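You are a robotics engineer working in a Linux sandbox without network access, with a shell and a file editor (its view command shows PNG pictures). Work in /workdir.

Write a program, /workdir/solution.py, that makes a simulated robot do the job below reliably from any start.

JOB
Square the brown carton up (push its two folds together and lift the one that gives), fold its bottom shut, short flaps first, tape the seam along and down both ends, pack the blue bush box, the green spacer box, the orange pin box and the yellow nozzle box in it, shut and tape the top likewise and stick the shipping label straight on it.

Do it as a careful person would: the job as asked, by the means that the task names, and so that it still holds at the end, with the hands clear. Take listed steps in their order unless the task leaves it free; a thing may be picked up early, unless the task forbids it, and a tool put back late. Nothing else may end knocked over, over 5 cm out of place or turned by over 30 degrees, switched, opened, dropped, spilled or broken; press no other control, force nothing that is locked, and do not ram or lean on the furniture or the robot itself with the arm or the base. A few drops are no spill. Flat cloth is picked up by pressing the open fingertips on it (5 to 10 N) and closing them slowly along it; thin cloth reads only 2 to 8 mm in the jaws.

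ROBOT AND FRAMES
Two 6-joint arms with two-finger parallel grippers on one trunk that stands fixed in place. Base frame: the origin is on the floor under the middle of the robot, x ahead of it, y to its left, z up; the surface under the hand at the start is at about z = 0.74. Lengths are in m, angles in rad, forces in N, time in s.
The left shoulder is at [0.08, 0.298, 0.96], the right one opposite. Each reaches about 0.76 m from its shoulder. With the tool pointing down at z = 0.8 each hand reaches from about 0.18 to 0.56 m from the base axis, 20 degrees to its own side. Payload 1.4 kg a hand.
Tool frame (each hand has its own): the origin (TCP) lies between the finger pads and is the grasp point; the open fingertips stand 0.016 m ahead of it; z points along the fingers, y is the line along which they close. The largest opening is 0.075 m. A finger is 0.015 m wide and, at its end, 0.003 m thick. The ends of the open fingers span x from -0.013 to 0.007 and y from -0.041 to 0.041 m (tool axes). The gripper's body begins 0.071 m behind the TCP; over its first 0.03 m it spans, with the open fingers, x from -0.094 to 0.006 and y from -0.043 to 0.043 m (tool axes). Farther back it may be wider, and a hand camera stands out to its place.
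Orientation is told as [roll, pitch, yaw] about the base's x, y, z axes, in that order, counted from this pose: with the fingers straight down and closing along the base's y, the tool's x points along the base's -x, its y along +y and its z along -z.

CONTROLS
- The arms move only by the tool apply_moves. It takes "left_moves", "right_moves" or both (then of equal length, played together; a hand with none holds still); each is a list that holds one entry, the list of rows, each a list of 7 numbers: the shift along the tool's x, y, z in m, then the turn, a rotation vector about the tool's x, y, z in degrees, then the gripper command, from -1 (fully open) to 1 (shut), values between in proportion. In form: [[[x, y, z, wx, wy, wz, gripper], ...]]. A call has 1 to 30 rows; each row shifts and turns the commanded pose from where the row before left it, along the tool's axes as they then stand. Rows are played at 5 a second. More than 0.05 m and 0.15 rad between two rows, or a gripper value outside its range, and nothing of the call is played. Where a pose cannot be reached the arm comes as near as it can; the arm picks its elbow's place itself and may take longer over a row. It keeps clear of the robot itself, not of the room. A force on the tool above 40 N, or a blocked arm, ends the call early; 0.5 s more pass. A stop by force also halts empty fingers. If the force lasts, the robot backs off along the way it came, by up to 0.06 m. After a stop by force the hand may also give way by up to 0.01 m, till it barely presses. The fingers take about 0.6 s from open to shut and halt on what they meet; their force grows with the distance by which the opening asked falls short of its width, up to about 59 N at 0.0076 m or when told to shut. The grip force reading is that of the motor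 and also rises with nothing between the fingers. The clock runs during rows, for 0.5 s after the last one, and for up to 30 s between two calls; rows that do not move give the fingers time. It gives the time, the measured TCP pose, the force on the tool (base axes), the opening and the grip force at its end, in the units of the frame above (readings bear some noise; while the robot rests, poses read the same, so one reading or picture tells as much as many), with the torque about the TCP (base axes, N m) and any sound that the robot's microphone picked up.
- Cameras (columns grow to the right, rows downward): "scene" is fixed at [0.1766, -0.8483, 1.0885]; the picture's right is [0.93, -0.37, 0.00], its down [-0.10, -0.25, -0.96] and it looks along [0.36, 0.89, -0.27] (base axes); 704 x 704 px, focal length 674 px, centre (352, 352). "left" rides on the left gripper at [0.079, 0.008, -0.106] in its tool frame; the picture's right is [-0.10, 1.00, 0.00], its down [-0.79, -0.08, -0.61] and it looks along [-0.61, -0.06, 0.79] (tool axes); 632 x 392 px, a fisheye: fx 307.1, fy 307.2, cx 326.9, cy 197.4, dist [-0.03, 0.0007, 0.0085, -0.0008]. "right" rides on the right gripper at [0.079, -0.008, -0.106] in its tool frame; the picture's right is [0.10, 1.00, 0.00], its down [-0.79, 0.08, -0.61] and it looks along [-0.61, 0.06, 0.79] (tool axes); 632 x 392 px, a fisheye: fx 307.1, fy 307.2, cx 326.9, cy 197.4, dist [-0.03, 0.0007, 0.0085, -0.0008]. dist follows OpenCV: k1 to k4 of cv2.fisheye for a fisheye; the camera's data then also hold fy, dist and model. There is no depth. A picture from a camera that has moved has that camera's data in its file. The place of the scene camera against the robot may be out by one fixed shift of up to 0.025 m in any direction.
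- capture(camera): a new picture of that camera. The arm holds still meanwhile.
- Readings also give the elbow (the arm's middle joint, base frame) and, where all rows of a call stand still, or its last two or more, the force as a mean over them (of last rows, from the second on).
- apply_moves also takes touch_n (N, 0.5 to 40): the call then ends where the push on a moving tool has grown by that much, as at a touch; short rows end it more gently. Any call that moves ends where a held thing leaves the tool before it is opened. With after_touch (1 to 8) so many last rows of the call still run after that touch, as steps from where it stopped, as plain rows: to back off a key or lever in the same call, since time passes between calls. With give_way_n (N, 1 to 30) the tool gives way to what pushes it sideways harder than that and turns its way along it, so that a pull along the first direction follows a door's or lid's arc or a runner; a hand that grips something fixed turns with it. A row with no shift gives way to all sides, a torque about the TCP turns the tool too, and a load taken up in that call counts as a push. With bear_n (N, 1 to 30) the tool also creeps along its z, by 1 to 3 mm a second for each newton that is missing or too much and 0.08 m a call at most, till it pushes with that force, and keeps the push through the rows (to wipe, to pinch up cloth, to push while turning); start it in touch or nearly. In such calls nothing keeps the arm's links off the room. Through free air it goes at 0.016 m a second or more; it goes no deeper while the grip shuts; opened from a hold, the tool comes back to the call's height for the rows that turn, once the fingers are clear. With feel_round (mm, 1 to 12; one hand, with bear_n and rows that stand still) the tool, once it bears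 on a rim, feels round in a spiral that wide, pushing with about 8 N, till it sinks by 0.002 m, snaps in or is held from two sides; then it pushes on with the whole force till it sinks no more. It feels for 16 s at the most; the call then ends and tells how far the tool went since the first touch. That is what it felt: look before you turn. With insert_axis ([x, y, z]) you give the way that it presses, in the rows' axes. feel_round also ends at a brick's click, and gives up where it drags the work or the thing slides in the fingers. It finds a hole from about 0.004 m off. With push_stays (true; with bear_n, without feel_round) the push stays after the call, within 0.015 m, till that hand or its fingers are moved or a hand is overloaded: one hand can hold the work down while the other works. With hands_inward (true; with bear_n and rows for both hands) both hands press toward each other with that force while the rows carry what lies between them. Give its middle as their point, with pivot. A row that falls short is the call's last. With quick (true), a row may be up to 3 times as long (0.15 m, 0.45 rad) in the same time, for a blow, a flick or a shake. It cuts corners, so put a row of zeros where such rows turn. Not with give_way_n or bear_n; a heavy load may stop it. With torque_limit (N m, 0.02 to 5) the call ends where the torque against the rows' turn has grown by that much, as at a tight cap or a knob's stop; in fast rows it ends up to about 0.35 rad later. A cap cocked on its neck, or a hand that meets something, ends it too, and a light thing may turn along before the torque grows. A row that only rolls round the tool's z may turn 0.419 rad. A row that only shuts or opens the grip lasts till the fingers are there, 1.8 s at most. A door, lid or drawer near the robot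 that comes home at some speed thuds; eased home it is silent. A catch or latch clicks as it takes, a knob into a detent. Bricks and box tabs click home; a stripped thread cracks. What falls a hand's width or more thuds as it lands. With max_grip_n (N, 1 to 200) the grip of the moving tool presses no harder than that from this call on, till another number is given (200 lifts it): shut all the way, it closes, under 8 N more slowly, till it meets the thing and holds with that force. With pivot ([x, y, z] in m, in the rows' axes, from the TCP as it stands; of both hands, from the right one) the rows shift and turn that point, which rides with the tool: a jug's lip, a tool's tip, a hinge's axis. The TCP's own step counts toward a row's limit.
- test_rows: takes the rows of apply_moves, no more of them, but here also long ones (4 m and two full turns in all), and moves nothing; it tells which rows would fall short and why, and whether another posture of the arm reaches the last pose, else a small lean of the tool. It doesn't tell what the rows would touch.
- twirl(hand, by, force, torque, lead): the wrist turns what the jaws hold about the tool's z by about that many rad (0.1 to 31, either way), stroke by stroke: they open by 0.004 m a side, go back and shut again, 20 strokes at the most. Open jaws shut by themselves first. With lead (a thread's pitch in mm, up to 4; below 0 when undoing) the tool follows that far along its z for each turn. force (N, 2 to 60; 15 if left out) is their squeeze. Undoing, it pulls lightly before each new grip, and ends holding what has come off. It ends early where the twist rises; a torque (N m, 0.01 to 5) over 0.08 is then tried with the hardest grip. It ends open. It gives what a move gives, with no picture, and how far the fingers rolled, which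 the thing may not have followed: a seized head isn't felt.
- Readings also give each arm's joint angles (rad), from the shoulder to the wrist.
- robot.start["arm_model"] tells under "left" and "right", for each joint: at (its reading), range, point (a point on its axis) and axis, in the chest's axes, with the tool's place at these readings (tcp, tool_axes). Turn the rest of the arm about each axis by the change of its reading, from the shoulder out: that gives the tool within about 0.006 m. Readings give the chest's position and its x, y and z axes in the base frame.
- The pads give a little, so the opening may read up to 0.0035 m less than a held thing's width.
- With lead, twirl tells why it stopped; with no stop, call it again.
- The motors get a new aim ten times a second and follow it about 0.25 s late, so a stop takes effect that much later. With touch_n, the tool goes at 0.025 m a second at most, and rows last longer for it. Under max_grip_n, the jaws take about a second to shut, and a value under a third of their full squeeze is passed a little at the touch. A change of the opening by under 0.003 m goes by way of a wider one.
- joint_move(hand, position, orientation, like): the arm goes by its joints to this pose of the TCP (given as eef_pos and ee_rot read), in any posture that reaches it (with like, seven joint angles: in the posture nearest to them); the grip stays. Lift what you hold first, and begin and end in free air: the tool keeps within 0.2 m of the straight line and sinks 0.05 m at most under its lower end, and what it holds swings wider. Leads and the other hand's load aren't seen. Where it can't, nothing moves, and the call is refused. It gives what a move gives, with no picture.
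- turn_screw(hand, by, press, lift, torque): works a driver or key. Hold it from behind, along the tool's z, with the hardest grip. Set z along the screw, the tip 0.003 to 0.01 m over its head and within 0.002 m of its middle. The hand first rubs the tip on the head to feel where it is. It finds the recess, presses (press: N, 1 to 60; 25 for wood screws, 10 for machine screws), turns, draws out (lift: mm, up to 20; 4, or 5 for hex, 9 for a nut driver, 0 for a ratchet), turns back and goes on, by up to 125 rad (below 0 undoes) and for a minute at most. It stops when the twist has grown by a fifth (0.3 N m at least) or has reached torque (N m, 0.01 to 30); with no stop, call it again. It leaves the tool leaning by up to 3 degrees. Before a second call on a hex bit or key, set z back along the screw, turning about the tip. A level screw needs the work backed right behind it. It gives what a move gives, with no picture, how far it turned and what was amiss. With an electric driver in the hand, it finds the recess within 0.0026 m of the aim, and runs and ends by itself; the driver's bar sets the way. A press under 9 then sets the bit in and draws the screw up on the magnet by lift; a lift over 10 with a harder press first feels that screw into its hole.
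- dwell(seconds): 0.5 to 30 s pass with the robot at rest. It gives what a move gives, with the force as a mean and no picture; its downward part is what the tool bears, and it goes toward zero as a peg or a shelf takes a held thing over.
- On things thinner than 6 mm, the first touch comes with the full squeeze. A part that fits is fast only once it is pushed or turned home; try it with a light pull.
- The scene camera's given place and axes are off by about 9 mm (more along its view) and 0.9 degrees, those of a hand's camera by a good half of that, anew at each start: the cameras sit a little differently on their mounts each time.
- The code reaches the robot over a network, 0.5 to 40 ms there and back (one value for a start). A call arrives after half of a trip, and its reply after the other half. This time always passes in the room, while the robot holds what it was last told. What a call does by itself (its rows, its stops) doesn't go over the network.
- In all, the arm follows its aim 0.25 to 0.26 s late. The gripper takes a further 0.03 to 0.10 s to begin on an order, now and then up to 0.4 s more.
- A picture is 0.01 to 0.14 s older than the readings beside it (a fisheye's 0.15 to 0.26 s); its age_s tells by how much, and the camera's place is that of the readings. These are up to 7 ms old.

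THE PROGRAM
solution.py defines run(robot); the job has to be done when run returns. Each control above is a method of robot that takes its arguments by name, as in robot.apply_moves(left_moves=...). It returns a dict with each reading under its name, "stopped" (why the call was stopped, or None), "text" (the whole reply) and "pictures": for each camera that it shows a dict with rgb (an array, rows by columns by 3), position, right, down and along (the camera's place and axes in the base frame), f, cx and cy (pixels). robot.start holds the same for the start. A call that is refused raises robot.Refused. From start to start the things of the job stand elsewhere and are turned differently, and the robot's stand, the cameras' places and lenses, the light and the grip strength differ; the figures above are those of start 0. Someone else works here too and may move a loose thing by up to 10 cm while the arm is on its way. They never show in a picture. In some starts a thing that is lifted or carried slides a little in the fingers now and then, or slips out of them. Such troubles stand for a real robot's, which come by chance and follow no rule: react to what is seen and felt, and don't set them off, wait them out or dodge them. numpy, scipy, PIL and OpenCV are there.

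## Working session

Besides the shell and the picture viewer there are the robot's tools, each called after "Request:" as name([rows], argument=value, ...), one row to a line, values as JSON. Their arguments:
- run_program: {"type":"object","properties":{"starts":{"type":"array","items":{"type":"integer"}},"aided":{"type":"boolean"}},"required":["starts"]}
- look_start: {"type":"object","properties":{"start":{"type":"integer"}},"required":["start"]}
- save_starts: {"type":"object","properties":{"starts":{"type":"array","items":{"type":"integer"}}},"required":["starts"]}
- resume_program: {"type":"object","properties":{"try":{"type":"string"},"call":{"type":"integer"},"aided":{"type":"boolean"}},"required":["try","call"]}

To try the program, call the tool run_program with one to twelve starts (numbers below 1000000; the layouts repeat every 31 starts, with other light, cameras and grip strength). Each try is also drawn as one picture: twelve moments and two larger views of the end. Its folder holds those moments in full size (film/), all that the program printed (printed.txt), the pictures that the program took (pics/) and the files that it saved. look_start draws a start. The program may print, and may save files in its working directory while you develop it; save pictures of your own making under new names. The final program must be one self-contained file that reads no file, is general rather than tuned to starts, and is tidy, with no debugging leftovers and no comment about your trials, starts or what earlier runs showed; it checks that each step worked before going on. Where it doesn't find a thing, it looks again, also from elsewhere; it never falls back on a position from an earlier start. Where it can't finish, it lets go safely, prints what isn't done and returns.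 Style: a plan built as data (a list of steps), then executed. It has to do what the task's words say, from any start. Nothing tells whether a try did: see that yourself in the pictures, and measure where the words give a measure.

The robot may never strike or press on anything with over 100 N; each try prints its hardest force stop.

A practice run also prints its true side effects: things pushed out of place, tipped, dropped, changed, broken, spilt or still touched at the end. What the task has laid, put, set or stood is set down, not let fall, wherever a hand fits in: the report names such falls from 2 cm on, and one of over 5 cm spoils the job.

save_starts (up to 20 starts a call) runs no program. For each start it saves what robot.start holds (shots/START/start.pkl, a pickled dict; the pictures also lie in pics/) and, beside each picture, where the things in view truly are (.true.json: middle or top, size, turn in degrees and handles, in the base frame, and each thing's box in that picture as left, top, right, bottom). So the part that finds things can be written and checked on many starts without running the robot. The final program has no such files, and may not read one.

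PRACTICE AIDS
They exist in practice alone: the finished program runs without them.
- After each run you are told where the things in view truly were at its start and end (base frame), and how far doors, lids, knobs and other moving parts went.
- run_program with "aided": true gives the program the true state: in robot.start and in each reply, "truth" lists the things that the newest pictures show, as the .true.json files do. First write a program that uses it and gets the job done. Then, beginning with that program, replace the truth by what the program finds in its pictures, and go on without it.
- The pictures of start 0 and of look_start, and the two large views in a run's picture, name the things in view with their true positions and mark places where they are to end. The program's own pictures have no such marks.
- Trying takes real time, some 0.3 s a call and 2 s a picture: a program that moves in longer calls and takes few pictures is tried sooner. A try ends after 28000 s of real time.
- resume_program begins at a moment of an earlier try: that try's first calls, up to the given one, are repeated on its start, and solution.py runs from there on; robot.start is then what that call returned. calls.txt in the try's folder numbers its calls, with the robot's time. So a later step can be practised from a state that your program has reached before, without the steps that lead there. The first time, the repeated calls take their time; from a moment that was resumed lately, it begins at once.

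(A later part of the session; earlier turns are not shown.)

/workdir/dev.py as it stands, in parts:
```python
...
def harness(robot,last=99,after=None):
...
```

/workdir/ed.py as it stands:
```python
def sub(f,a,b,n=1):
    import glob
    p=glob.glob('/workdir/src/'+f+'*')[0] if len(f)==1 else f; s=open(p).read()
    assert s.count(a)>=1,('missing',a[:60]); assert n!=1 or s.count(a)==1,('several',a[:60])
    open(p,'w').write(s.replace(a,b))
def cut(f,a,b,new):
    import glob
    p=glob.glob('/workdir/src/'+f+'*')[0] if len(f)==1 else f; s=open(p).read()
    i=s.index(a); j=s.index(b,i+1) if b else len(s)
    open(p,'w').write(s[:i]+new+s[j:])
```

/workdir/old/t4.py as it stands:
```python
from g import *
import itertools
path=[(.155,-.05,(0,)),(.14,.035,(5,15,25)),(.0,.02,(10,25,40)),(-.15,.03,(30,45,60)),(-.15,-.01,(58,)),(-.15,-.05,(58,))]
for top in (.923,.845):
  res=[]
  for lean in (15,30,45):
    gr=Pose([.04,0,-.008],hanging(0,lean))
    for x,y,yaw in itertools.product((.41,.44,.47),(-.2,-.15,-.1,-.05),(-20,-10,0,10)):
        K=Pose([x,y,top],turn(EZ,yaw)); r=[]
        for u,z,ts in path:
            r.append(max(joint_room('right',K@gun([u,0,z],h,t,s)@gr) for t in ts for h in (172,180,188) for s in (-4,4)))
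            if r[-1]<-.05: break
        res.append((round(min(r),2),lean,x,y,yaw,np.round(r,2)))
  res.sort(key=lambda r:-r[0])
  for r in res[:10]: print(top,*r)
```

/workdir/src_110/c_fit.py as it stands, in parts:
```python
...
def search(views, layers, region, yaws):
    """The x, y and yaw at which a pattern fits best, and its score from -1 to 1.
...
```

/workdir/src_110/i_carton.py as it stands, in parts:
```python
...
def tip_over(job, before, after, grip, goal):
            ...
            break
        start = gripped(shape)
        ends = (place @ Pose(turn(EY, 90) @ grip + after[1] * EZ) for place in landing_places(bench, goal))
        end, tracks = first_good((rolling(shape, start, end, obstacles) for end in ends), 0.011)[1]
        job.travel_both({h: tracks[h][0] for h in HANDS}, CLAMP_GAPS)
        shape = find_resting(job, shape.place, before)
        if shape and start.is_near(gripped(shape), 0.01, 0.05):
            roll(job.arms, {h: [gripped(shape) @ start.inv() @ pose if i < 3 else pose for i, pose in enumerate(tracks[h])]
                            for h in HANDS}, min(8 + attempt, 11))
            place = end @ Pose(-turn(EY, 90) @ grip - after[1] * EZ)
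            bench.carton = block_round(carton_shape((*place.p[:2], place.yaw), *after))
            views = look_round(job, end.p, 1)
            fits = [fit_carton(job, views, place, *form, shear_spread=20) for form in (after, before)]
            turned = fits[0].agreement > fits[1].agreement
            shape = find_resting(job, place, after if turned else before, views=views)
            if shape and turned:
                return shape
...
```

```bash
cd /workdir && cat > solution.py <<'EOF'
import sys; sys.path.insert(0,'/workdir')
from dev import *
def run(robot): harness(robot,7)
EOF
for d in runs/110_*; do echo $d; grep -n "contrast$" $d/log.txt | sed 's/\([0-9]\.[0-9]\)[0-9]/\1/g' | cut -c1-210; done; cat t4.py
```

```text
runs/110_start1006
337:2.1 2.0 2.0 2.0 2.1 2.0 2.0 2.0 2.0 2.1 2.1 2.1 1.9 1.9 1.9 2.0 1.9 2.0 1.9 2.0 2.0 2.0 1.9 1.9 2.0 2.0 2.0 2.0 2.0 2.1 1.9 1.8 1.8 1.8 1.8 1.8 1.8 1.7 1.7 1.8 1.7 1.7 1.7 1.7 1.7 1.7 1.6 1.6 contrast
runs/110_start1009
344:2.0 2.0 1.9 1.9 1.8 1.7 1.7 1.6 1.6 1.7 1.8 1.6 2.0 2.0 2.0 2.0 2.0 2.0 2.0 2.0 2.0 2.0 2.0 2.0 2.0 2.0 2.0 2.0 2.0 2.0 1.7 1.7 1.6 1.6 1.7 1.6 1.6 1.6 1.6 1.6 1.5 1.6 1.6 1.6 1.6 1.6 1.5 1.5 contrast
687:2.1 2.0 1.9 1.9 1.9 1.9 2.0 2.0 2.0 2.0 2.0 2.0 1.8 1.9 1.9 1.9 1.8 1.8 1.9 1.9 1.8 1.7 1.8 1.9 1.9 1.9 1.8 1.7 1.6 1.6 1.5 1.5 1.4 1.5 1.4 1.4 1.4 1.4 1.4 1.4 1.4 1.4 1.4 1.4 1.4 1.4 1.4 1.4 contrast
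runs/110_start1040
343:1.9 1.9 1.8 1.8 1.7 1.6 1.8 1.9 1.9 1.9 1.9 1.9 2.0 2.1 2.1 2.1 2.0 2.1 2.1 2.1 2.0 2.0 1.9 1.9 1.9 1.9 1.9 1.9 2.0 1.9 1.6 1.6 1.6 1.6 1.6 1.6 1.6 1.5 1.5 1.5 1.5 1.5 1.5 1.5 1.5 1.5 1.5 1.5 contrast
691:2.0 2.0 2.0 2.0 2.0 1.9 1.9 1.9 1.9 1.9 2.0 2.0 1.8 1.9 1.8 1.8 1.8 1.7 1.7 1.8 1.8 1.8 1.8 1.8 1.8 1.8 1.7 1.6 1.6 1.6 1.5 1.5 1.5 1.5 1.5 1.5 1.5 1.4 1.4 1.4 1.4 1.5 1.4 1.4 1.4 1.4 1.4 1.4 contrast
runs/110_start174
386:2.0 2.0 1.9 1.9 1.8 1.9 1.9 1.8 1.9 1.8 2.0 2.0 2.0 2.0 2.1 2.1 2.0 2.0 2.1 2.0 2.0 2.0 2.0 2.0 2.0 2.0 2.0 2.0 2.0 2.0 1.7 1.7 1.6 1.6 1.6 1.6 1.6 1.6 1.6 1.6 1.6 1.6 1.6 1.6 1.6 1.6 1.6 1.6 contrast
759:2.0 2.0 2.0 2.0 2.0 2.0 2.0 1.9 1.9 2.0 2.0 2.0 1.8 1.8 1.8 1.9 1.9 1.9 1.8 1.9 1.9 1.9 1.9 2.0 2.0 1.9 1.9 1.9 1.8 1.8 1.7 1.6 1.6 1.6 1.6 1.6 1.6 1.6 1.6 1.6 1.6 1.6 1.6 1.6 1.6 1.5 1.5 1.4 contrast
runs/110_start177
359:2.0 2.0 2.0 2.1 2.1 2.0 2.0 2.0 2.0 2.1 2.1 2.1 1.6 1.6 1.6 1.6 1.6 1.6 1.6 1.7 1.7 1.7 1.8 1.8 1.9 1.9 2.0 2.0 2.0 2.0 1.9 1.9 1.9 1.9 1.9 1.9 1.8 1.8 1.8 1.8 1.8 1.8 1.8 1.8 1.8 1.8 1.8 1.8 contrast
runs/110_start185
346:2.0 2.0 1.9 1.9 1.8 1.8 1.7 1.7 1.7 1.7 1.7 2.0 1.7 1.8 1.8 1.8 1.8 1.9 1.8 1.9 1.9 1.9 1.9 1.9 1.9 1.9 1.9 1.9 1.9 1.9 1.7 1.7 1.6 1.6 1.7 1.7 1.6 1.6 1.6 1.6 1.6 1.6 1.6 1.6 1.5 1.6 1.5 1.5 contrast
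696:1.9 1.9 1.9 1.9 1.9 1.8 1.8 1.7 1.7 2.1 2.1 2.1 1.7 1.8 1.8 1.8 1.8 1.8 1.8 1.8 1.8 1.8 1.9 1.9 1.9 1.9 1.9 1.9 1.9 1.9 1.6 1.6 1.6 1.6 1.6 1.5 1.5 1.5 1.5 1.5 1.5 1.5 1.5 1.5 1.5 1.4 1.4 1.4 contrast
runs/110_start2000
343:1.9 1.9 1.9 1.8 1.8 1.7 1.7 1.7 1.6 1.6 1.7 2.0 1.9 1.9 1.9 1.9 2.0 2.0 2.0 1.9 2.0 1.9 1.9 2.0 1.9 1.9 2.0 2.0 2.0 2.0 1.9 1.9 1.9 1.9 1.9 1.8 1.9 1.8 1.8 1.8 1.8 1.8 1.8 1.8 1.8 1.8 1.8 1.7 contrast
715:2.1 1.9 1.9 1.9 1.9 2.0 2.0 2.0 2.0 2.0 2.0 2.1 1.6 1.5 1.2 1.0 0.9 0.9 0.8 0.9 0.9 0.9 0.9 0.9 0.9 0.9 1.1 1.4 1.6 1.7 1.6 1.6 1.6 1.6 1.5 1.5 1.5 1.5 1.5 1.5 1.5 1.5 1.5 1.5 1.5 1.4 1.4 1.4 contrast
808:2.0 1.9 1.9 1.9 1.9 2.0 2.0 2.0 1.9 2.0 2.0 2.1 1.6 1.6 1.6 1.6 1.6 1.7 1.7 1.7 1.7 1.7 1.8 1.8 1.8 1.8 1.7 1.7 1.7 1.7 1.6 1.5 1.6 1.5 1.5 1.5 1.5 1.5 1.5 1.5 1.5 1.5 1.5 1.5 1.5 1.4 1.4 1.4 contrast
runs/110_start2001
344:1.9 1.9 1.9 1.9 1.8 1.7 1.7 1.6 1.6 1.5 1.9 2.0 1.8 1.9 1.9 1.8 1.8 1.9 1.9 1.9 1.9 1.9 1.9 1.9 1.9 1.9 1.9 1.9 1.9 2.0 1.5 1.5 1.5 1.5 1.5 1.5 1.5 1.5 1.4 1.4 1.5 1.5 1.5 1.5 1.5 1.5 1.5 1.5 contrast
713:2.0 1.9 1.9 1.9 1.8 2.0 2.0 2.0 2.0 2.0 2.0 2.0 1.8 1.7 1.7 1.7 1.7 1.7 1.7 1.7 1.7 1.7 1.7 1.6 1.3 1.0 1.1 1.4 1.5 1.5 1.4 1.4 1.4 1.4 1.5 1.4 1.4 1.4 1.4 1.4 1.4 1.4 1.4 1.4 1.4 1.4 1.4 1.4 contrast
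806:2.0 1.9 1.9 1.9 1.8 2.0 2.0 2.0 2.0 2.0 2.0 2.0 1.8 1.8 1.7 1.7 1.7 1.7 1.7 1.7 1.8 1.8 1.7 1.7 1.3 1.0 1.1 1.4 1.6 1.6 1.5 1.4 1.4 1.5 1.4 1.4 1.4 1.4 1.4 1.4 1.4 1.4 1.4 1.4 1.4 1.4 1.4 1.4 contrast
899:2.1 1.9 1.9 1.9 1.8 2.0 2.0 2.0 2.0 2.0 2.0 2.0 1.8 1.7 1.7 1.7 1.7 1.7 1.7 1.7 1.7 1.7 1.7 1.5 1.5 1.5 1.4 1.4 1.5 1.4 1.4 1.4 1.4 1.4 contrast
runs/110_start2002
354:1.9 1.9 1.9 1.8 1.8 1.7 1.9 1.9 1.9 1.9 1.9 1.9 1.5 1.6 1.6 1.6 1.6 1.5 1.6 1.6 1.6 1.6 1.6 1.6 1.6 1.6 1.7 1.6 1.6 1.6 2.1 1.8 1.8 1.8 1.8 1.8 1.8 1.8 1.8 1.7 1.7 1.7 1.7 1.7 1.7 1.7 1.7 1.7 contrast
717:2.0 2.0 2.0 2.0 2.0 2.0 2.0 2.0 2.0 2.0 2.0 2.0 1.5 1.4 1.4 1.4 1.4 1.4 1.4 1.4 1.5 1.5 1.5 1.6 1.6 1.6 1.6 1.6 1.6 1.6 1.6 1.5 1.5 1.5 1.5 1.5 1.5 1.5 1.4 1.4 1.4 1.4 1.4 1.4 1.4 1.4 1.3 1.3 contrast
runs/110_start2003
345:2.0 1.9 1.9 1.9 1.8 1.7 1.6 1.6 1.6 1.5 1.6 1.8 2.0 2.0 2.0 2.0 2.0 2.0 2.0 1.9 2.0 2.0 2.0 2.0 2.0 1.9 1.9 1.9 1.9 1.9 1.5 1.5 1.5 1.5 1.5 1.5 1.5 1.4 1.4 1.4 1.4 1.4 1.4 1.4 1.4 1.4 1.4 1.4 contrast
745:1.9 1.9 1.8 1.8 1.7 1.6 1.6 1.5 1.8 1.8 1.8 2.1 1.7 1.7 1.7 1.8 1.8 1.7 1.7 1.7 1.7 1.7 1.7 1.7 1.7 1.7 1.8 1.7 1.7 1.7 1.6 1.6 1.6 1.6 1.6 1.6 1.6 1.6 1.6 1.6 1.5 1.6 1.6 1.6 1.6 1.5 1.5 1.4 contrast
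import sys,json,re,glob
for d in sorted(sum([glob.glob('runs/%s*'%r) for r in sys.argv[1:]],[])):
    L=open(d+'/log.txt').read().split('\n'); cur=[]; G={int(l.split()[0]):l for l in open(d+'/gun.txt')}
    for l in L:
        if l.startswith('=='): st=int(l.split()[1])
        if re.search(r'lay_strip:2(8[3-9]|9\d)>roll_tape',l): cur.append(l)
        elif cur:
            o='';p=''
            for i,l in enumerate(cur):
                g=G[int(l.split()[0][1:])]; m=re.search(r'r\[(.*?)\] true\[(.*?)\]',g)
                if not m: continue
                r=list(map(int,m[1].split())); t=list(map(int,m[2].split()))
                if i==0: y0=r[1]
                o+='%s%d'%(' *'[i>=4 and i%2==0 and i<len(cur)-3],r[1]-t[1]); p+='%s%d'%(' *'[i>=4 and i%2==0 and i<len(cur)-3],r[1]-y0)
            print(d.split('start')[1],st,o,'  |',p)
            cur=[]
```

Request:
resume_program(try="110_start177", call=307, aided=true)

```text
start 177: the program ran to its end; ended at 563 s after 28 calls; force stops 0; side effects: none; picture: runs/112_start177/film.png
truly, at the start (base frame, m): blue bush box middle [0.431, 0.242, 0.759], turned 151.0 degrees; brown carton inside top [0.432, -0.206, 0.828], turned -79.0 degrees; green spacer box middle [0.573, 0.008, 0.757], turned 175.0 degrees; orange pin box middle [0.557, 0.134, 0.755], turned 170.0 degrees; yellow nozzle box middle [0.737, -0.049, 0.758], turned 84.0 degrees; shipping label middle [0.726, 0.076, 0.815], turned -96.0 degrees; brown carton left bottom flap middle [0.381, -0.18, 0.749], turned to 0.0 degrees (shut 90.0, open 0.0); brown carton front bottom flap middle [0.384, -0.215, 0.742], turned to 0.0 degrees (shut 90.0, open 0.0); brown carton left wall middle [0.469, -0.163, 0.749], turned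 to 2.0 degrees (shut 90.0, open 0.0); brown carton back bottom flap middle [0.415, -0.382, 0.752], turned to 0.0 degrees (shut 90.0, open 0.0); brown carton left top flap middle [0.558, -0.146, 0.749], turned to 0.0 degrees (shut 90.0, open 0.0); brown carton front top flap middle [0.568, -0.18, 0.742], turned to 0.0 degrees (shut 90.0, open 0.0); brown carton right bottom flap middle [0.426, -0.416, 0.745], turned to -0.0 degrees (shut 90.0, open 0.0); brown carton back wall middle [0.508, -0.365, 0.752], turned to 178.0 degrees (shut 90.0, open 0.0); brown carton right wall middle [0.514, -0.399, 0.745], turned to 2.0 degrees (shut 90.0, open 0.0)
truly, at the end (base frame, m): brown carton middle [0.675, -0.339, 0.792], turned 178.0 degrees; blue bush box middle [0.431, 0.242, 0.759], turned 151.0 degrees; green spacer box middle [0.393, 0.164, 0.757], turned -121.0 degrees; orange pin box middle [0.398, 0.326, 0.755], turned 115.0 degrees; yellow nozzle box middle [0.513, 0.13, 0.758], turned 88.0 degrees; shipping label middle [0.726, 0.076, 0.815], turned -96.0 degrees; brown carton right top flap middle [0.555, -0.247, 0.882], turned to 0.9 degrees (shut 90.0, open 0.0); brown carton right wall middle [0.555, -0.247, 0.792], turned to 88.6 degrees (shut 90.0, open 0.0); brown carton back top flap middle [0.678, -0.165, 0.886], turned to -0.6 degrees (shut 90.0, open 0.0); notes bin middle [0.62, 0.265, 0.802], turned -90.0 degrees
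truly, parts that move: brown carton left bottom flap turns from 90 (shut) to 0 (open) degrees: 0 at the start, 0 to 97.1 on the way, 96.2 at the end; brown carton front bottom flap turns from 90 (shut) to 0 (open) degrees: 0 at the start, 0 to 90.2 on the way, 90.2 at the end; brown carton left wall turns from 90 (shut) to 0 (open) degrees: 2 at the start, 2 to 88.6 on the way, 88.6 at the end; brown carton back bottom flap turns from 90 (shut) to 0 (open) degrees: 0 at the start, 0 to 90.3 on the way, 90.2 at the end; brown carton left top flap turns from 90 (shut) to 0 (open) degrees: 0 at the start, 0 to 0 on the way, 0 at the end; brown carton front top flap turns from 90 (shut) to 0 (open) degrees: 0 at the start, 0 to 1.3 on the way, 0.9 at the end; brown carton right bottom flap turns from 90 (shut) to 0 (open) degrees: -0 at the start, -0 to 90 on the way, 89.9 at the end; brown carton back wall turns from 90 (shut) to 0 (open) degrees: 178 at the start, 91.4 to 178 on the way, 91.4 at the end
from 110_start177/state_07_307_488.5.pk 0.0007
FAILED 7 #335 the carton cannot be turned
```

```bash
cd /workdir && grep "roll:" runs/112_start177/log.txt | cut -c1-200; cat > e.py <<'EOF'
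from ed import *
sub('i','for h in HANDS}, min(8 + attempt, 11))','for h in HANDS}, min(8 + attempt, 11) if before is ON_ITS_SIDE else 12)')
EOF
python3 e.py; python3 t4.py 110_; grep -n "is_taped.* left" runs/110_start200[01]/log.txt; sed -n '700,714p' runs/110_start2000/log.txt | cut -c1-120; sed -i "s/r'#(\\\\d+) .\*is_taped:\\\\d+ (left|right|scene)'/r'#(\\\\d+) .* (left|right|scene)$'/" te.py; grep -n "calls=" te.py; python3 te.py -1 110
```

```text
#317 t509 tip_over:303>roll:269 |l [525 11 890] F[9 5 2] w0.0 |r [442 -164 879] F[-3 -6 2] w60.0 c[448 -151 876] t90 in[485 -73 921] y-26.0 bbf=90 fbf=90 lbf=97 rbf=90 rw=89
#318 t515 tip_over:303>roll:272 |l [465 -50 888] F[4 8 8] w0.0 |r [435 -240 872] F[-4 -8 6] w60.2 c[438 -229 918] t89 in[489 -153 950] y-12.0 bbf=90 fbf=90 lbf=96 rbf=90 rtf=2 rw=89
#319 t516 tip_over:303>roll:272 |l [470 -27 869] F[2 -1 -2] w0.0 |r [427 -263 860] F[-1 2 0] w60.0 c[655 -285 857] t89 in[706 -209 825] y164.0 bbf=90 fbf=90 rbf=90 rw=89
1006 6  -1 -1 -1 0*-2 1*-2 0*-1 0*-1 1*-1 3 1 1   |  0 -2 1 1*7 4*1 4*2 4*7 7*9 7 10 12
1006 14  -127 -127 -129 -128*-127 -128*-131 -128*-129 -128*-130 -127*-128 -127 -127 -127   |  0 9 10 9*2 13*-7 13*11 16*19 16*21 19 21 6
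1009 6  3 3 3 4*7 7*8 13*16 18*20 22*20 23 23 21   |  0 -2 3 2*3 3*-2 6*8 3*5 9*9 7 12 11
1009 14  -12 -12 -12 -13*-11 -11*-11 -8*-10 -8*-8 -6*-5 -4 -5 -6   |  0 -2 0 -1*3 5*0 2*3 4*7 7*8 6 13 8
1040 6  4 1 1 1*4 5*6 7*11 11*10 11*11 10 12 10   |  0 0 0 2*3 4*-2 3*8 6*8 8*8 7 12 11
1040 14  5 6 5 4*6 6*6 11*13 15*15 17*16 19 19 17   |  0 -2 2 1*5 5*2 3*6 5*5 8*7 8 12 10
174 6  -5 -6 -5 -5*-4 -3*-6 -4*-4 -1*-5 -3*-4 -1 0 -1   |  0 -1 -1 1*4 6*0 5*4 4*7 7*10 9 13 10
174 14  -2 -3 -2 -3*-3 -1*-2 1*-1 2*3 4*5 8 9 8   |  0 -1 1 2*8 4*2 4*4 7*6 7*7 8 15 12
177 6  9 6 7 8*7 7*7 9*9 13*11 13*11 13 14 15   |  0 1 0 1*2 5*-1 8*7 3*6 6*10 9 10 10
185 6  -1 1 1 0*1 1*1 1*0 3*1 5*1 5 4 4   |  0 2 2 2*6 6*3 6*6 8*11 10*9 10 13 11
185 14  1 2 2 1*1 2*0 4*2 5*5 6*6 8 9 8   |  0 1 2 2*9 4*4 6*5 7*7 7*8 9 12 11
2000 6  5 5 5 5*5 6*4 4*5 6*8 8*10 11 8 6   |  0 2 0 3*3 5*0 4*3 5*7 7*11 10 12 11
2000 14  7 7 7 6*7 9*8 10*17 22*25 28*27 29 29 26   |  0 -3 -3 -1*1 0*0 5*12 16*19 -3*-15 1 7 8
2000 14  7 7 8 8*8 10*8 10*18 23*22 23*24 25 24 22   |  0 -3 2 0*2 3*1 6*15 5*2 8*5 8 12 9
2001 6  4 3 5 4*6 7*6 12*21 21*20 25*24 27 25 26   |  0 0 1 3*6 4*0 6*16 6*2 9*11 8 14 10
2001 14  8 7 6 7*8 9*9 15*14 17*15 17*20 21 20 20   |  0 1 2 3*4 2*4 6*9 7*4 4*5 11 13 11
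2001 14  4 3 4 4*8 10*9 11*11 14*14 17*16 18 17 17   |  0 -1 1 1*8 5*3 5*5 5*1 2*5 11 15 10
2001 14  5 6 5 5*9 10*10 11*14 16*16 18*18 21 20 20   |  0 -1 1 2*7 4*2 5*8 6*4 4*4 11 13 12
2002 6  0 -1 -2 -2*-1 1*-1 1*4 4*4 6*5 6 8 8   |  0 1 1 1*3 6*-3 3*7 7*10 7*10 9 13 11
2002 14  0 0 -2 -2*-1 0*0 3*3 6*8 9*11 12 13 13   |  0 1 1 2*3 5*3 5*7 9*8 8*9 9 13 11
2003 6  -11 -12 -11 -11*-10 -8*-11 -7*-10 -8*-11 -8*-9 -8 -3 -5   |  0 -1 3 2*6 6*-1 5*8 7*7 8*10 9 13 9
2003 14  -7 -8 -7 -7*-7 -5*-7 -4*-5 -2*-4 0*-1 1 4 1   |  0 0 3 2*7 3*3 7*7 6*4 8*9 10 13 9
runs/110_start2000/log.txt:339:#294 t450 tape_seam:328>is_taped:309 left
runs/110_start2000/log.txt:711:#602 t929 tape_seam:328>is_taped:309 left
runs/110_start2000/log.txt:804:#688 t1051 tape_seam:328>is_taped:309 left
runs/110_start2001/log.txt:340:#296 t470 tape_seam:328>is_taped:309 left
runs/110_start2001/log.txt:709:#603 t946 tape_seam:328>is_taped:309 left
runs/110_start2001/log.txt:802:#689 t1065 tape_seam:328>is_taped:309 left
runs/110_start2001/log.txt:895:#775 t1184 tape_seam:328>is_taped:309 left
#591 t898 lay_strip:285>roll_tape:253 |r [240 -12 1019] F[1 2 -3] w21.9 c[379 -208 792] t90 btf=90 fbf=90 ftf=90 ltf=90 
#592 t900 lay_strip:285>roll_tape:253 |r [255 -20 1116] F[-1 -1 -7] w21.9 c[379 -208 792] t90 btf=90 fbf=90 ftf=90 ltf=9
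#593 t902 tape_seam:323>lay_strip:286 |l [491 32 902] F[4 -1 0] w0.0 c[379 -208 792] t90 btf=90 fbf=90 ftf=90 ltf=90 rbf
#594 t909 lay_gun:173>travel:78 |r [517 -368 954] F[-6 2 -5] w21.9 c[379 -208 792] t90 btf=90 fbf=90 ftf=90 ltf=90 rbf=9
#595 t912 lay_gun:173>travel:78 |r [447 -587 798] F[0 -1 -2] w21.9 c[379 -208 792] t90 btf=90 fbf=90 ftf=90 ltf=90 rbf=9
#596 t913 tape_seam:324>lay_gun:173 |r [446 -587 772] F[1 1 -4] w21.9 c[379 -208 792] t90 btf=90 fbf=90 ftf=90 ltf=90 rb
#597 t915 tape_seam:324>lay_gun:173 |r [443 -586 756] F[-3 4 3] w21.9 c[379 -208 792] t90 btf=90 fbf=90 ftf=90 ltf=90 rb
#598 t918 tape_seam:324>lay_gun:176 |r [440 -588 844] F[1 0 -1] w70.5 c[379 -208 792] t90 btf=90 fbf=90 ftf=90 ltf=90 rb
#599 t920 is_taped:308>travel:78 |l [294 -1 931] F[2 -2 0] w74.4 c[379 -208 792] t90 btf=90 fbf=90 ftf=90 ltf=90 rbf=90 
#600 t927 is_taped:308>travel:78 |r [509 -403 874] F[-1 1 0] w75.0 c[379 -208 792] t90 btf=90 fbf=90 ftf=90 ltf=90 rbf=9
#601 t929 is_taped:308>travel:78 |r [545 -359 891] F[-4 3 0] w75.0 c[379 -208 792] t90 btf=90 fbf=90 ftf=90 ltf=90 rbf=9
#602 t929 tape_seam:328>is_taped:309 left
#603 t929 tape_seam:328>is_taped:309 right
#604 t929 tape_seam:328>is_taped:309 scene
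   fit card [422 -126] [-28.0, -2.0, 90.0, 86.0, 90.0, 87.0, 91.0, 88.0, 90.0, 88.0] a0.82 n577
10:        blk=L[n-24:n]; calls=[int(m[1]) for l in blk for m in [re.match(r'#(\d+) .* (left|right|scene)$',l)] if m][-3:]/workdir/te.py:22: RuntimeWarning: divide by zero encountered in divide
  im=np.clip(im/np.median(im[40:140,:15],axis=(0,1))*(110,130,150),0,255).astype(np.uint8)
/workdir/te.py:22: RuntimeWarning: invalid value encountered in divide
  im=np.clip(im/np.median(im[40:140,:15],axis=(0,1))*(110,130,150),0,255).astype(np.uint8)
/workdir/te.py:22: RuntimeWarning: invalid value encountered in cast
  im=np.clip(im/np.median(im[40:140,:15],axis=(0,1))*(110,130,150),0,255).astype(np.uint8)
```

Request:
resume_program(try="110_start177", call=307, aided=true)

```text
start 177: the program ran to its end; ended at 584 s after 37 calls; force stops 0; side effects: none; picture: runs/113_start177/film.png
truly, at the start (base frame, m): blue bush box middle [0.431, 0.242, 0.759], turned 151.0 degrees; brown carton inside top [0.432, -0.206, 0.828], turned -79.0 degrees; green spacer box middle [0.573, 0.008, 0.757], turned 175.0 degrees; orange pin box middle [0.557, 0.134, 0.755], turned 170.0 degrees; yellow nozzle box middle [0.737, -0.049, 0.758], turned 84.0 degrees; shipping label middle [0.726, 0.076, 0.815], turned -96.0 degrees; brown carton left bottom flap middle [0.381, -0.18, 0.749], turned to 0.0 degrees (shut 90.0, open 0.0); brown carton front bottom flap middle [0.384, -0.215, 0.742], turned to 0.0 degrees (shut 90.0, open 0.0); brown carton left wall middle [0.469, -0.163, 0.749], turned to 2.0 degrees (shut 90.0, open 0.0); brown carton back bottom flap middle [0.415, -0.382, 0.752], turned to 0.0 degrees (shut 90.0, open 0.0); brown carton left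 top flap middle [0.558, -0.146, 0.749], turned to 0.0 degrees (shut 90.0, open 0.0); brown carton front top flap middle [0.568, -0.18, 0.742], turned to 0.0 degrees (shut 90.0, open 0.0); brown carton right bottom flap middle [0.426, -0.416, 0.745], turned to -0.0 degrees (shut 90.0, open 0.0); brown carton back wall middle [0.508, -0.365, 0.752], turned to 178.0 degrees (shut 90.0, open 0.0); brown carton right wall middle [0.514, -0.399, 0.745], turned to 2.0 degrees (shut 90.0, open 0.0)
truly, at the end (base frame, m): brown carton middle [0.425, -0.223, 0.792], turned 153.0 degrees; blue bush box middle [0.431, 0.242, 0.759], turned 151.0 degrees; green spacer box middle [0.393, 0.164, 0.757], turned -121.0 degrees; orange pin box middle [0.398, 0.326, 0.755], turned 115.0 degrees; yellow nozzle box middle [0.513, 0.13, 0.758], turned 88.0 degrees; shipping label middle [0.726, 0.076, 0.815], turned -96.0 degrees; brown carton right top flap middle [0.354, -0.09, 0.882], turned to 0.8 degrees (shut 90.0, open 0.0); brown carton back top flap middle [0.499, -0.066, 0.886], turned to 1.2 degrees (shut 90.0, open 0.0); brown carton right wall middle [0.353, -0.09, 0.792], turned to 88.6 degrees (shut 90.0, open 0.0); brown carton back wall middle [0.5, -0.066, 0.792], turned to 91.4 degrees (shut 90.0, open 0.0); brown carton front top flap middle [0.425, -0.222, 0.886], turned to 0.5 degrees (shut 90.0, open 0.0); brown carton back bottom flap middle [0.48, -0.104, 0.742], turned to 90.1 degrees (shut 90.0, open 0.0); notes bin middle [0.62, 0.265, 0.802], turned -90.0 degrees; brown carton left top flap middle [0.571, -0.199, 0.882], turned to 0.0 degrees (shut 90.0, open 0.0); brown carton front bottom flap middle [0.445, -0.184, 0.742], turned to 90.2 degrees (shut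 90.0, open 0.0); label feeder middle [0.752, 0.073, 0.777], turned -96.0 degrees
truly, parts that move: brown carton left bottom flap turns from 90 (shut) to 0 (open) degrees: 0 at the start, 0 to 97.1 on the way, 95.2 at the end; brown carton front bottom flap turns from 90 (shut) to 0 (open) degrees: 0 at the start, 0 to 90.2 on the way, 90.2 at the end; brown carton left wall turns from 90 (shut) to 0 (open) degrees: 2 at the start, 2 to 88.6 on the way, 88.6 at the end; brown carton back bottom flap turns from 90 (shut) to 0 (open) degrees: 0 at the start, 0 to 90.3 on the way, 90.1 at the end; brown carton left top flap turns from 90 (shut) to 0 (open) degrees: 0 at the start, 0 to 0 on the way, 0 at the end; brown carton front top flap turns from 90 (shut) to 0 (open) degrees: 0 at the start, 0 to 0.7 on the way, 0.5 at the end; brown carton right bottom flap turns from 90 (shut) to 0 (open) degrees: -0 at the start, -0 to 90 on the way, 89.9 at the end; brown carton back wall turns from 90 (shut) to 0 (open) degrees: 178 at the start, 91.4 to 178 on the way, 91.4 at the end
from 110_start177/state_07_307_488.5.pk 0.0007
7#344
```

View /workdir/m.png

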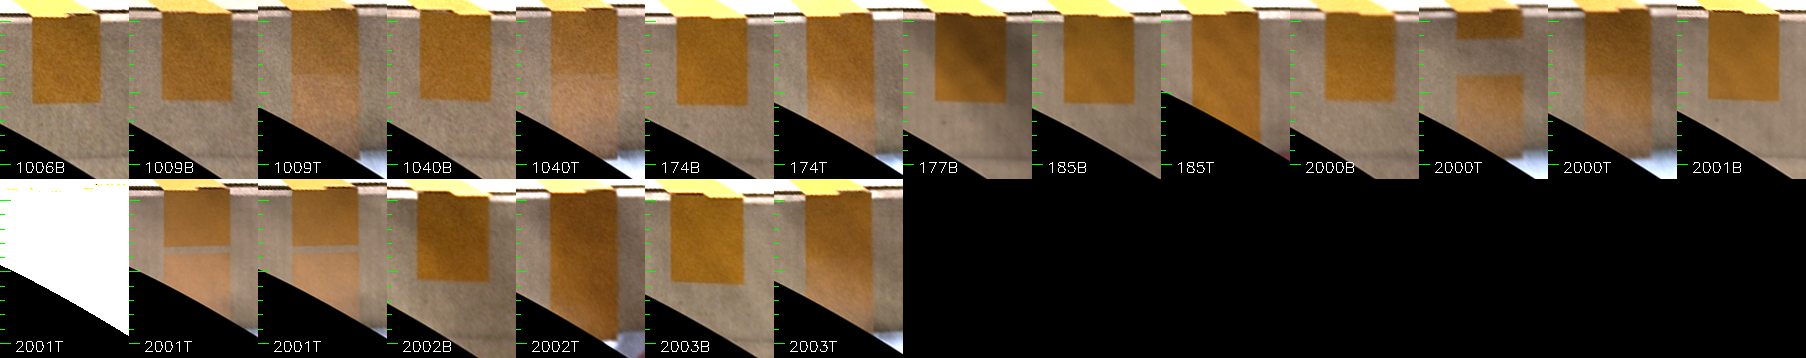

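```bash
cd /workdir && cat > t3.py <<'EOF'
import sys,json,re,glob
for d in sorted(sum([glob.glob('runs/%s*'%r) for r in sys.argv[1:]],[])):
    L=open(d+'/log.txt').read().split('\n'); cur=[]; G={int(l.split()[0]):l for l in open(d+'/gun.txt')}
    for l in L:
        if l.startswith('=='): st=int(l.split()[1])
        if re.search(r'lay_strip:\d+>roll_tape',l): cur.append(l)
        elif cur:
            o=''
            if len(cur)>=15:
              for i,l in enumerate(cur):
                g=G[int(l.split()[0][1:])]; m=re.search(r'r\[(.*?)\] true\[(.*?)\] s(\S+) h(\S+) .*c\[(.*?)\].*E\[(.*?)\]',g)
                if not m or not(i>=4 and i%2==0 and i<len(cur)-3): continue
                r=list(map(int,m[1].split())); t=list(map(int,m[2].split())); c=list(map(int,m[5].split()))
                o+=' |%4d %3d %3d h%2s E%-8s'%(t[0]-c[0],t[1]-c[1]-86,t[2],m[4],m[6])
              print('%5s %2d'%(d.split('start')[1],st),o)
            cur=[]
EOF
python3 t3.py 110_
```

```text
 1006  6  |-139   5 -21 h 2 E3 -1 0   |-141  -1 -12 h 1 E3 -2 2   |-141  -2 -23 h 1 E8 3 -3   |-141   3 -39 h 1 E5 0 0    |-140   4 -50 h 1 E5 0 0   
 1006 14  | -96  46 -15 h23 E-6 -3 3  | -82  41  -1 h23 E-6 -2 3  | -67  57 -23 h24 E-7 -4 4  | -67  66 -36 h25 E-10 -7 6 | -74  65 -49 h26 E-12 -10 8
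 1009  6  |-134  -2 -11 h 0 E3 -1 -1  |-134  -7  -3 h-1 E7 2 -2   |-137  -5  -9 h-2 E11 5 -6  |-136 -12 -34 h-3 E8 2 -3   |-136  -8 -46 h-3 E4 -2 0  
 1009 14  |-135   0 -12 h 0 E6 2 -2   |-136  -3  -4 h-0 E7 1 -1   |-136  -1 -17 h-1 E8 2 -2   |-136   1 -33 h-0 E3 -2 2   |-136  -1 -43 h-2 E6 -1 -1 
 1040  6  |-132   0 -14 h 0 E8 4 -5   |-134  -6  -6 h-2 E12 6 -6  |-134  -2 -22 h-2 E9 3 -4   |-134  -2 -36 h-2 E11 5 -5  |-135  -3 -46 h-2 E9 4 -4  
 1040 14  |-137   2 -13 h 1 E8 4 -4   |-137  -1  -5 h-0 E8 2 -3   |-139  -4 -18 h-2 E16 9 -9  |-139  -7 -31 h-3 E11 5 -4  |-139  -6 -43 h-3 E13 7 -7 
  174  6  |-138   0 -22 h 1 E8 5 -4   |-138  -2 -13 h-0 E8 4 -2   |-138  -2 -27 h 1 E7 3 -2   |-138   1 -40 h 0 E11 6 -5  |-137   3 -51 h 1 E9 4 -3  
  174 14  |-144   3 -21 h 2 E10 6 -5  |-145  -4 -12 h 0 E12 7 -4  |-145  -3 -24 h-1 E15 10 -7 |-144  -5 -37 h-2 E14 9 -6  |-145  -6 -50 h-3 E18 13 -10
  177  6  |-133   2 -12 h 1 E5 2 -2   |-132   0  -3 h-0 E6 1 -1   |-135   5 -17 h-1 E7 2 -3   |-136   1 -34 h-1 E7 2 -2   |-136   5 -44 h-0 E8 2 -3  
  185  6  |-136  -2 -18 h-0 E8 4 -4   |-135  -6  -9 h-0 E8 2 -2   |-136  -2 -23 h 0 E7 2 -2   |-135   0 -36 h-0 E6 0 -1   |-136  -2 -48 h 0 E9 4 -4  
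  185 14  |-137   4 -17 h 1 E9 4 -4   |-138   0  -9 h 0 E9 3 -3   |-140  -1 -21 h-1 E11 5 -4  |-139  -2 -36 h-1 E11 5 -4  |-140  -2 -45 h-2 E11 6 -5 
 2000  6  |-134   6  -7 h 1 E6 2 -3   |-131   3   5 h 0 E7 2 -3   |-135   5 -13 h-0 E14 8 -7  |-135   6 -29 h-1 E13 7 -7  |-135   7 -39 h-1 E16 9 -9 
 2000 14  |-137   9  -9 h 1 E8 4 -4   |-135   7   0 h 0 E13 8 -7  |-135  10  -3 h-1 E13 6 -8  |-135   8  -4 h 0 E13 4 -12 |-136 -28 -57 h-4 E13 7 -7 
 2000 14  |-136   5  -8 h 0 E16 12 -10 |-134   4   1 h 0 E18 12 -10 |-135   8  -3 h-1 E17 10 -11 |-137  -9 -33 h-3 E19 12 -11 |-138  -7 -43 h-4 E20 14 -12
 2001  6  |-133   2 -11 h 1 E13 9 -7  |-133  -3  -2 h-1 E17 11 -9 |-133  -2  -5 h-2 E13 6 -8  |-135 -15 -38 h-3 E16 10 -8 |-137 -10 -46 h-4 E12 6 -6 
 2001 14  |-137  -2 -13 h 0 E7 3 -3   |-136  -3  -4 h-0 E9 3 -4   |-137  -3 -20 h-1 E8 2 -3   |-138  -9 -31 h-2 E8 2 -4   |-139 -13 -44 h-5 E9 2 -4  
 2001 14  |-135   1 -11 h-0 E7 3 -4   |-136  -5  -6 h-1 E11 5 -5  |-135  -5 -17 h-2 E10 4 -4  |-136 -12 -31 h-4 E10 4 -4  |-137 -10 -44 h-5 E11 5 -5 
 2001 14  |-136  -2 -12 h 0 E6 2 -2   |-137  -8  -5 h-1 E12 6 -5  |-137  -6 -19 h-2 E8 2 -3   |-138 -12 -31 h-3 E8 1 -2   |-138 -14 -41 h-5 E10 4 -5 
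 2002  6  |-133   7 -15 h 1 E2 -1 -1  |-134   1  -5 h-1 E5 1 -1   |-134   6 -19 h-1 E8 3 -3   |-134   8 -35 h-1 E4 -1 0   |-135   6 -47 h-1 E4 -1 0  
 2002 14  |-140   5 -15 h 1 E8 5 -4   |-139   4  -5 h 0 E12 6 -5  |-140   5 -20 h-0 E12 6 -5  |-141   1 -34 h-1 E11 5 -4  |-142  -1 -47 h-3 E13 8 -7 
 2003  6  |-136   3 -20 h 0 E9 5 -5   |-138  -2 -10 h-1 E11 6 -5  |-138   4 -26 h 0 E8 2 -3   |-135   3 -36 h 0 E10 4 -4  |-137   3 -50 h 0 E9 3 -3  
 2003 14  |-145  -1 -23 h 1 E4 0 -1   |-147  -5 -16 h-1 E4 -1 1   |-144  -3 -25 h-1 E4 -1 1   |-146  -7 -39 h-2 E9 3 -3   |-146  -5 -50 h-2 E5 0 0   
```

```bash
cd /workdir && for a in "2001 576 592" "2000 575 591" "1009 566 582" "2003 572 588"; do set -- $a; echo $1; awk -v a=$2 -v b=$3 '$1>=a && $1<=b' runs/110_start$1/gun.txt | cut -c1-110; done
```

```text
2001
578 r[-126 5 36] true[-127 -3 32] s-1 h1 t49 c[-3 -83 -47]  E[6 7 -6]
579 r[-164 6 26] true[-163 -1 22] s-1 h1 t53 c[-3 -83 -47]  E[2 1 -1]
580 r[-163 7 -9] true[-161 1 -12] s-1 h1 t56 c[-3 -83 -47]  E[0 -1 1]
581 r[-150 8 -12] true[-148 1 -14] s-1 h1 t57 c[-3 -83 -47]  E[-3 -4 2]
582 r[-138 9 -8] true[-140 1 -13] s-2 h0 t55 c[-3 -83 -47] heard: rip E[7 3 -3]
583 r[-143 7 -1] true[-142 -2 -5] s-1 h0 t56 c[-3 -83 -47]  E[4 3 -3]
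584 r[-135 9 1] true[-139 0 -4] s-1 h-0 t56 c[-3 -83 -47]  E[9 3 -4]
585 r[-142 11 -14] true[-143 -4 -18] s-0 h-1 t56 c[-3 -83 -47]  E[1 0 -1]
586 r[-136 14 -16] true[-140 0 -20] s-1 h-1 t55 c[-3 -83 -47] heard: rip E[8 2 -3]
587 r[-143 12 -27] true[-143 -5 -31] s-0 h-1 t56 c[-3 -83 -47]  E[0 0 0]
588 r[-136 9 -26] true[-141 -6 -31] s0 h-2 t55 c[-3 -83 -47]  E[8 2 -4]
589 r[-142 9 -39] true[-144 -8 -44] s0 h-3 t53 c[-3 -83 -47]  E[2 1 -2]
590 r[-136 10 -39] true[-142 -10 -44] s0 h-5 t53 c[-3 -83 -47]  E[9 2 -4]
591 r[-155 16 -45] true[-157 -5 -49] s0 h-4 t51 c[-3 -83 -47]  E[-2 -3 1]
592 r[-184 18 -2] true[-190 -2 -8] s1 h-4 t21 c[-3 -83 -47]  E[-1 -2 0]
2000
577 r[-123 6 35] true[-127 -1 39] s-2 h1 t51 c[-2 -95 -47]  E[3 2 -3]
578 r[-161 3 25] true[-167 -4 28] s-1 h2 t55 c[-2 -95 -47]  E[4 3 -3]
579 r[-158 3 -9] true[-161 -4 -5] s-1 h2 t59 c[-2 -95 -47]  E[3 3 -2]
580 r[-147 5 -10] true[-151 -1 -7] s-2 h1 t59 c[-2 -95 -47]  E[6 5 -5]
581 r[-131 7 -10] true[-139 0 -9] s-2 h1 t58 c[-2 -95 -47] heard: rip E[8 4 -4]
582 r[-137 6 -4] true[-142 -3 -2] s-1 h1 t58 c[-2 -95 -47]  E[8 7 -6]
583 r[-129 6 -2] true[-137 -2 0] s-2 h0 t58 c[-2 -95 -47]  E[13 8 -7]
584 r[-132 11 -6] true[-138 1 -4] s-2 h1 t60 c[-2 -95 -47]  E[6 5 -7]
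585 r[-128 18 -4] true[-137 1 -3] s-2 h-1 t59 c[-2 -95 -47]  E[13 6 -8]
586 r[-132 22 -8] true[-137 0 -4] s-1 h-0 t64 c[-2 -95 -47]  E[1 -1 -7]
587 r[-128 25 -6] true[-137 0 -4] s-2 h0 t62 c[-2 -94 -47]  E[13 4 -12]
588 r[-142 3 -55] true[-147 -25 -52] s3 h-2 t57 c[-2 -94 -47]  E[3 2 -4]
589 r[-131 -9 -60] true[-138 -36 -57] s3 h-4 t56 c[-2 -94 -47]  E[13 7 -7]
590 r[-156 7 -58] true[-161 -22 -57] s3 h-3 t53 c[-2 -94 -47]  E[8 7 -7]
591 r[-177 13 -8] true[-182 -16 -5] s4 h-1 t23 c[-2 -94 -47]  E[3 8 -10]
1009
566 r[-166 -14 28] true[-161 -2 26] s-1 h-0 t55 c[-3 -84 -47]  E[3 2 -2]
567 r[-166 -12 -10] true[-161 0 -13] s-1 h0 t57 c[-3 -84 -47]  E[0 -1 1]
568 r[-152 -13 -9] true[-149 0 -13] s-1 h0 t57 c[-3 -84 -47]  E[0 0 0]
569 r[-140 -9 -9] true[-138 2 -12] s-1 h0 t56 c[-3 -84 -47] heard: rip E[6 2 -2]
570 r[-146 -7 -2] true[-143 4 -7] s-1 h0 t56 c[-3 -84 -47]  E[-1 -2 1]
571 r[-138 -12 0] true[-139 -1 -4] s-1 h-0 t56 c[-3 -84 -47]  E[7 1 -1]
572 r[-144 -10 -12] true[-140 -2 -16] s0 h-0 t57 c[-3 -84 -47]  E[0 -1 0]
573 r[-137 -9 -13] true[-139 1 -17] s-1 h-1 t56 c[-3 -84 -47] heard: rip E[8 2 -2]
574 r[-144 -8 -26] true[-142 0 -31] s0 h-0 t56 c[-3 -84 -47]  E[-1 -1 1]
575 r[-137 -5 -27] true[-139 3 -33] s0 h-0 t55 c[-3 -84 -47]  E[3 -2 2]
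576 r[-144 -5 -38] true[-141 1 -42] s0 h-1 t55 c[-3 -84 -47]  E[-3 -3 3]
577 r[-137 -4 -38] true[-139 1 -43] s-1 h-2 t54 c[-3 -84 -47] heard: rip E[6 -1 -1]
578 r[-159 -6 -44] true[-157 -2 -49] s0 h-2 t51 c[-3 -84 -47]  E[-1 -1 1]
579 r[-184 1 0] true[-186 6 -7] s0 h-2 t22 c[-3 -84 -47]  E[-2 -5 4]
580 r[-166 -4 97] true[-170 2 91] s-0 h-3 t21 c[-3 -84 -47] heard: snap E[0 -1 0]
2003
572 r[-172 -8 20] true[-155 0 15] s2 h-0 t54 c[7 -79 -47]  E[0 -1 0]
573 r[-170 -5 -15] true[-152 2 -19] s2 h-0 t57 c[7 -79 -47]  E[-3 -4 3]
574 r[-158 -6 -16] true[-141 1 -20] s2 h-0 t57 c[7 -79 -47]  E[-1 -2 1]
575 r[-151 -1 -19] true[-138 6 -23] s2 h1 t55 c[7 -79 -47] heard: rip E[4 0 -1]
576 r[-157 -5 -9] true[-140 0 -13] s2 h-1 t57 c[7 -79 -47]  E[1 0 -1]
577 r[-150 -5 -10] true[-140 2 -16] s2 h-1 t55 c[7 -79 -47] heard: rip E[4 -1 1]
578 r[-156 -1 -20] true[-140 3 -24] s2 h-1 t56 c[7 -79 -47]  E[-2 -2 1]
579 r[-150 -1 -21] true[-137 4 -25] s2 h-1 t56 c[7 -79 -47]  E[4 -1 1]
580 r[-155 -2 -33] true[-139 0 -37] s2 h-2 t57 c[7 -79 -47]  E[0 -1 0]
581 r[-150 -4 -34] true[-139 0 -39] s2 h-2 t55 c[7 -79 -47] heard: rip E[9 3 -3]
582 r[-156 0 -45] true[-141 0 -49] s3 h-2 t54 c[7 -79 -47]  E[2 1 -1]
583 r[-148 1 -45] true[-138 2 -50] s3 h-2 t53 c[8 -79 -47] heard: snap, rip E[5 0 0]
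584 r[-170 2 -51] true[-154 1 -56] s3 h-2 t51 c[8 -79 -47]  E[-2 -2 1]
585 r[-198 5 -4] true[-190 1 -16] s4 h0 t21 c[8 -79 -47]  E[-1 -3 2]
586 r[-180 1 94] true[-175 0 82] s4 h-0 t20 c[8 -79 -47] heard: snap E[1 1 -2]
```

```bash
cd /workdir && cat > t5.py <<'EOF'
import sys,json,re,glob
for d in sorted(sum([glob.glob('runs/%s*'%r) for r in sys.argv[1:]],[])):
    L=open(d+'/log.txt').read().split('\n'); cur=[]; o=''
    for l in L:
        if l.startswith('=='): st=int(l.split()[1])
        if re.search(r'lay_strip:\d+>roll_tape',l): cur.append(l)
        elif cur:
            o+=' '+''.join('B' if 'rip' in l.split('|')[1] and 'snap' in l else 'r' if 'rip' in l.split('|')[1] else 'S' if 'snap' in l else '.' for l in cur); cur=[]
        if l.endswith('contrast'):
            v=[float(x) for x in l.split()[:-1] if re.match(r'^\d\.\d\d$',x)]
            print('%5s %2d'%(d.split('start')[1],st),o,min(v)); o=''
EOF
python3 t5.py 109_ 110_; grep -h "heard" runs/110_start2003/log.txt | sed 's/.*heard/heard/' | sort | uniq -c
```

```text
 1006  6  ...r...r.r.. .r..r..rr r.rrrr.rr ....r...r.r...r......S 1.69
 1006 14  ...r..rr.r.. ....rr.rr r.rrrr.rr ....r...r.r..........S 1.2
 1009  6  ...r..r.r.r. ....r.rrr r.rrr.rrr ....r...r.r...r......S 1.48
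 1009 14  ...r..rr.... .r..rr..r rr.rrrrr. ....r.....r..........S 1.08
 1009 14  ...r..rr.r.. ....r.r.r rr.rrrr.r ....r.r.r.r..........S 1.11
 1009 14  ...r..rr.r.. ....r.r.r rr.rrrr.r ....r.r.r.r..........S 1.41
 1040  6  ...r...r.r.. .r...r.rr r.rrrr.rr ....r.....r...r......S 1.54
 1040 14  ...r..rr.r.. ....r..rr rr.rrrr.r ....r.r.r.r..........S 1.08
 1040 14  ...r..rr.r.. ....r.r.r rr.rrrr.r ....r.r...r..........S 1.07
 1040 14  ...r.r.r.r.. ....r..rr rr.rrr.rr ....r................S 1.46
  177  6  ...r....r... .r..r.r.r rrr.rrrr. ........r.r..........S 1.07
  177  6  ...r...r..r. ....r.r.r rrr.rrrr. ......r.r.r...r......S 1.71
  177 14  ............ ...r..... .S....... ...................... 0.91
  177 14  .........r.. .r..r.rr. rrr.rrrrr ........r.....r.B....S 1.01
  177 14  ............ ..r.r.r.. ....S.... ........r............S 1.01
  177 14  ....r....r.. ....r..r. rr..r.... .S......r............S 1.62
  182  6  ...r...r.rr. .....r.rr r.rrrr.rr ....r.r.r.r.....r....S 1.51
  182 14  ...r..r.r... .r..r.r.r rrr.rrr.r ....r.r...r...r......S 1.4
  185  6  ...r...r.r.. .r..r.rrr r.rrr.rrr ....r...r.r...r......S 1.7
  185 14  ...r..rr.r.. .....rr.r r.rrrr.rr ....r...r.r...r......S 1.43
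 1006  6  ...r..r..rr. ....rr.rr rr.rrr.rr ....r.r.r.r....S 1.67
 1009  6  ...r..r.r... .r...r.rr r.rrrr.rr ....r.....r....S 1.55
 1009 14  ...r..r..r.. ....r..rr rr.rrr.rr ....r...r...r..S 1.41
 1040  6  ...r...r.... .r...r.rr r.rrrr.rr ....r.r.r.r....S 1.53
 1040 14  ...r..rr.r.. ....r.rrr rr.rrr.rr ....r...r...r..S 1.44
  174  6  ...r..r..r.. .r..r..rr r.rrrr.rr ....r.r.r.r....S 1.6
  174 14  ...r..r..r.. ....r.r.r rrr.rrr.r ....r.r.r.r.B..S 1.47
  177  6  ...r....r... .r..r.rrr .rrrrr.rr ....r...r...r..S 1.64
  185  6  ...r...r.... .r..r.rrr r.rrrr.rr ....r.r.r.r....S 1.57
  185 14  ...r..rr.r.. ....rr.rr rr.rrr.rr ....r.r.r.r....S 1.45
 2000  6  ...r...r.r.. .r...r.rr r.rrrr.rr ....r.....r.r..S 1.67
 2000 14  ...r..r.r... .....r..r r.rrrr.rr ....r..........S 0.89
 2000 14  ...r..r.r... .....r.rr rr.rrrr.r ....r.....r.r..S 1.45
 2001  6  ...r...r.r.. .r...rr.r .rrrr.rrr ....r.......r..S 1.48
 2001 14  ...r..rr.r.. ....r..rr rr.rrr.rr ....r...r......S 1.05
 2001 14  ...r..r..r.. ....r.r.r r.rrrr.rr ....r...r......S 1.03
 2001 14  ...r..r..r.. ....r..rr rr.rrr.rr ....r...r......S 1.45
 2002  6  ...r....r.r. .....rrrr r.rrr.rrr ....r.r.r.r....S 1.57
 2002 14  ...r..r..r.. ....rrr.r rrr.rrr.r ....r...r...r..S 1.36
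 2003  6  ...r...r..r. .r..r.rrr r.rrr.rrr ....r.r.r.r....S 1.45
 2003 14  ...r..rr.r.. ....r.r.r rrr.rr.rr ....r.r...r.B..S 1.45
     36 heard: rip
      2 heard: snap
      1 heard: snap, rip
```

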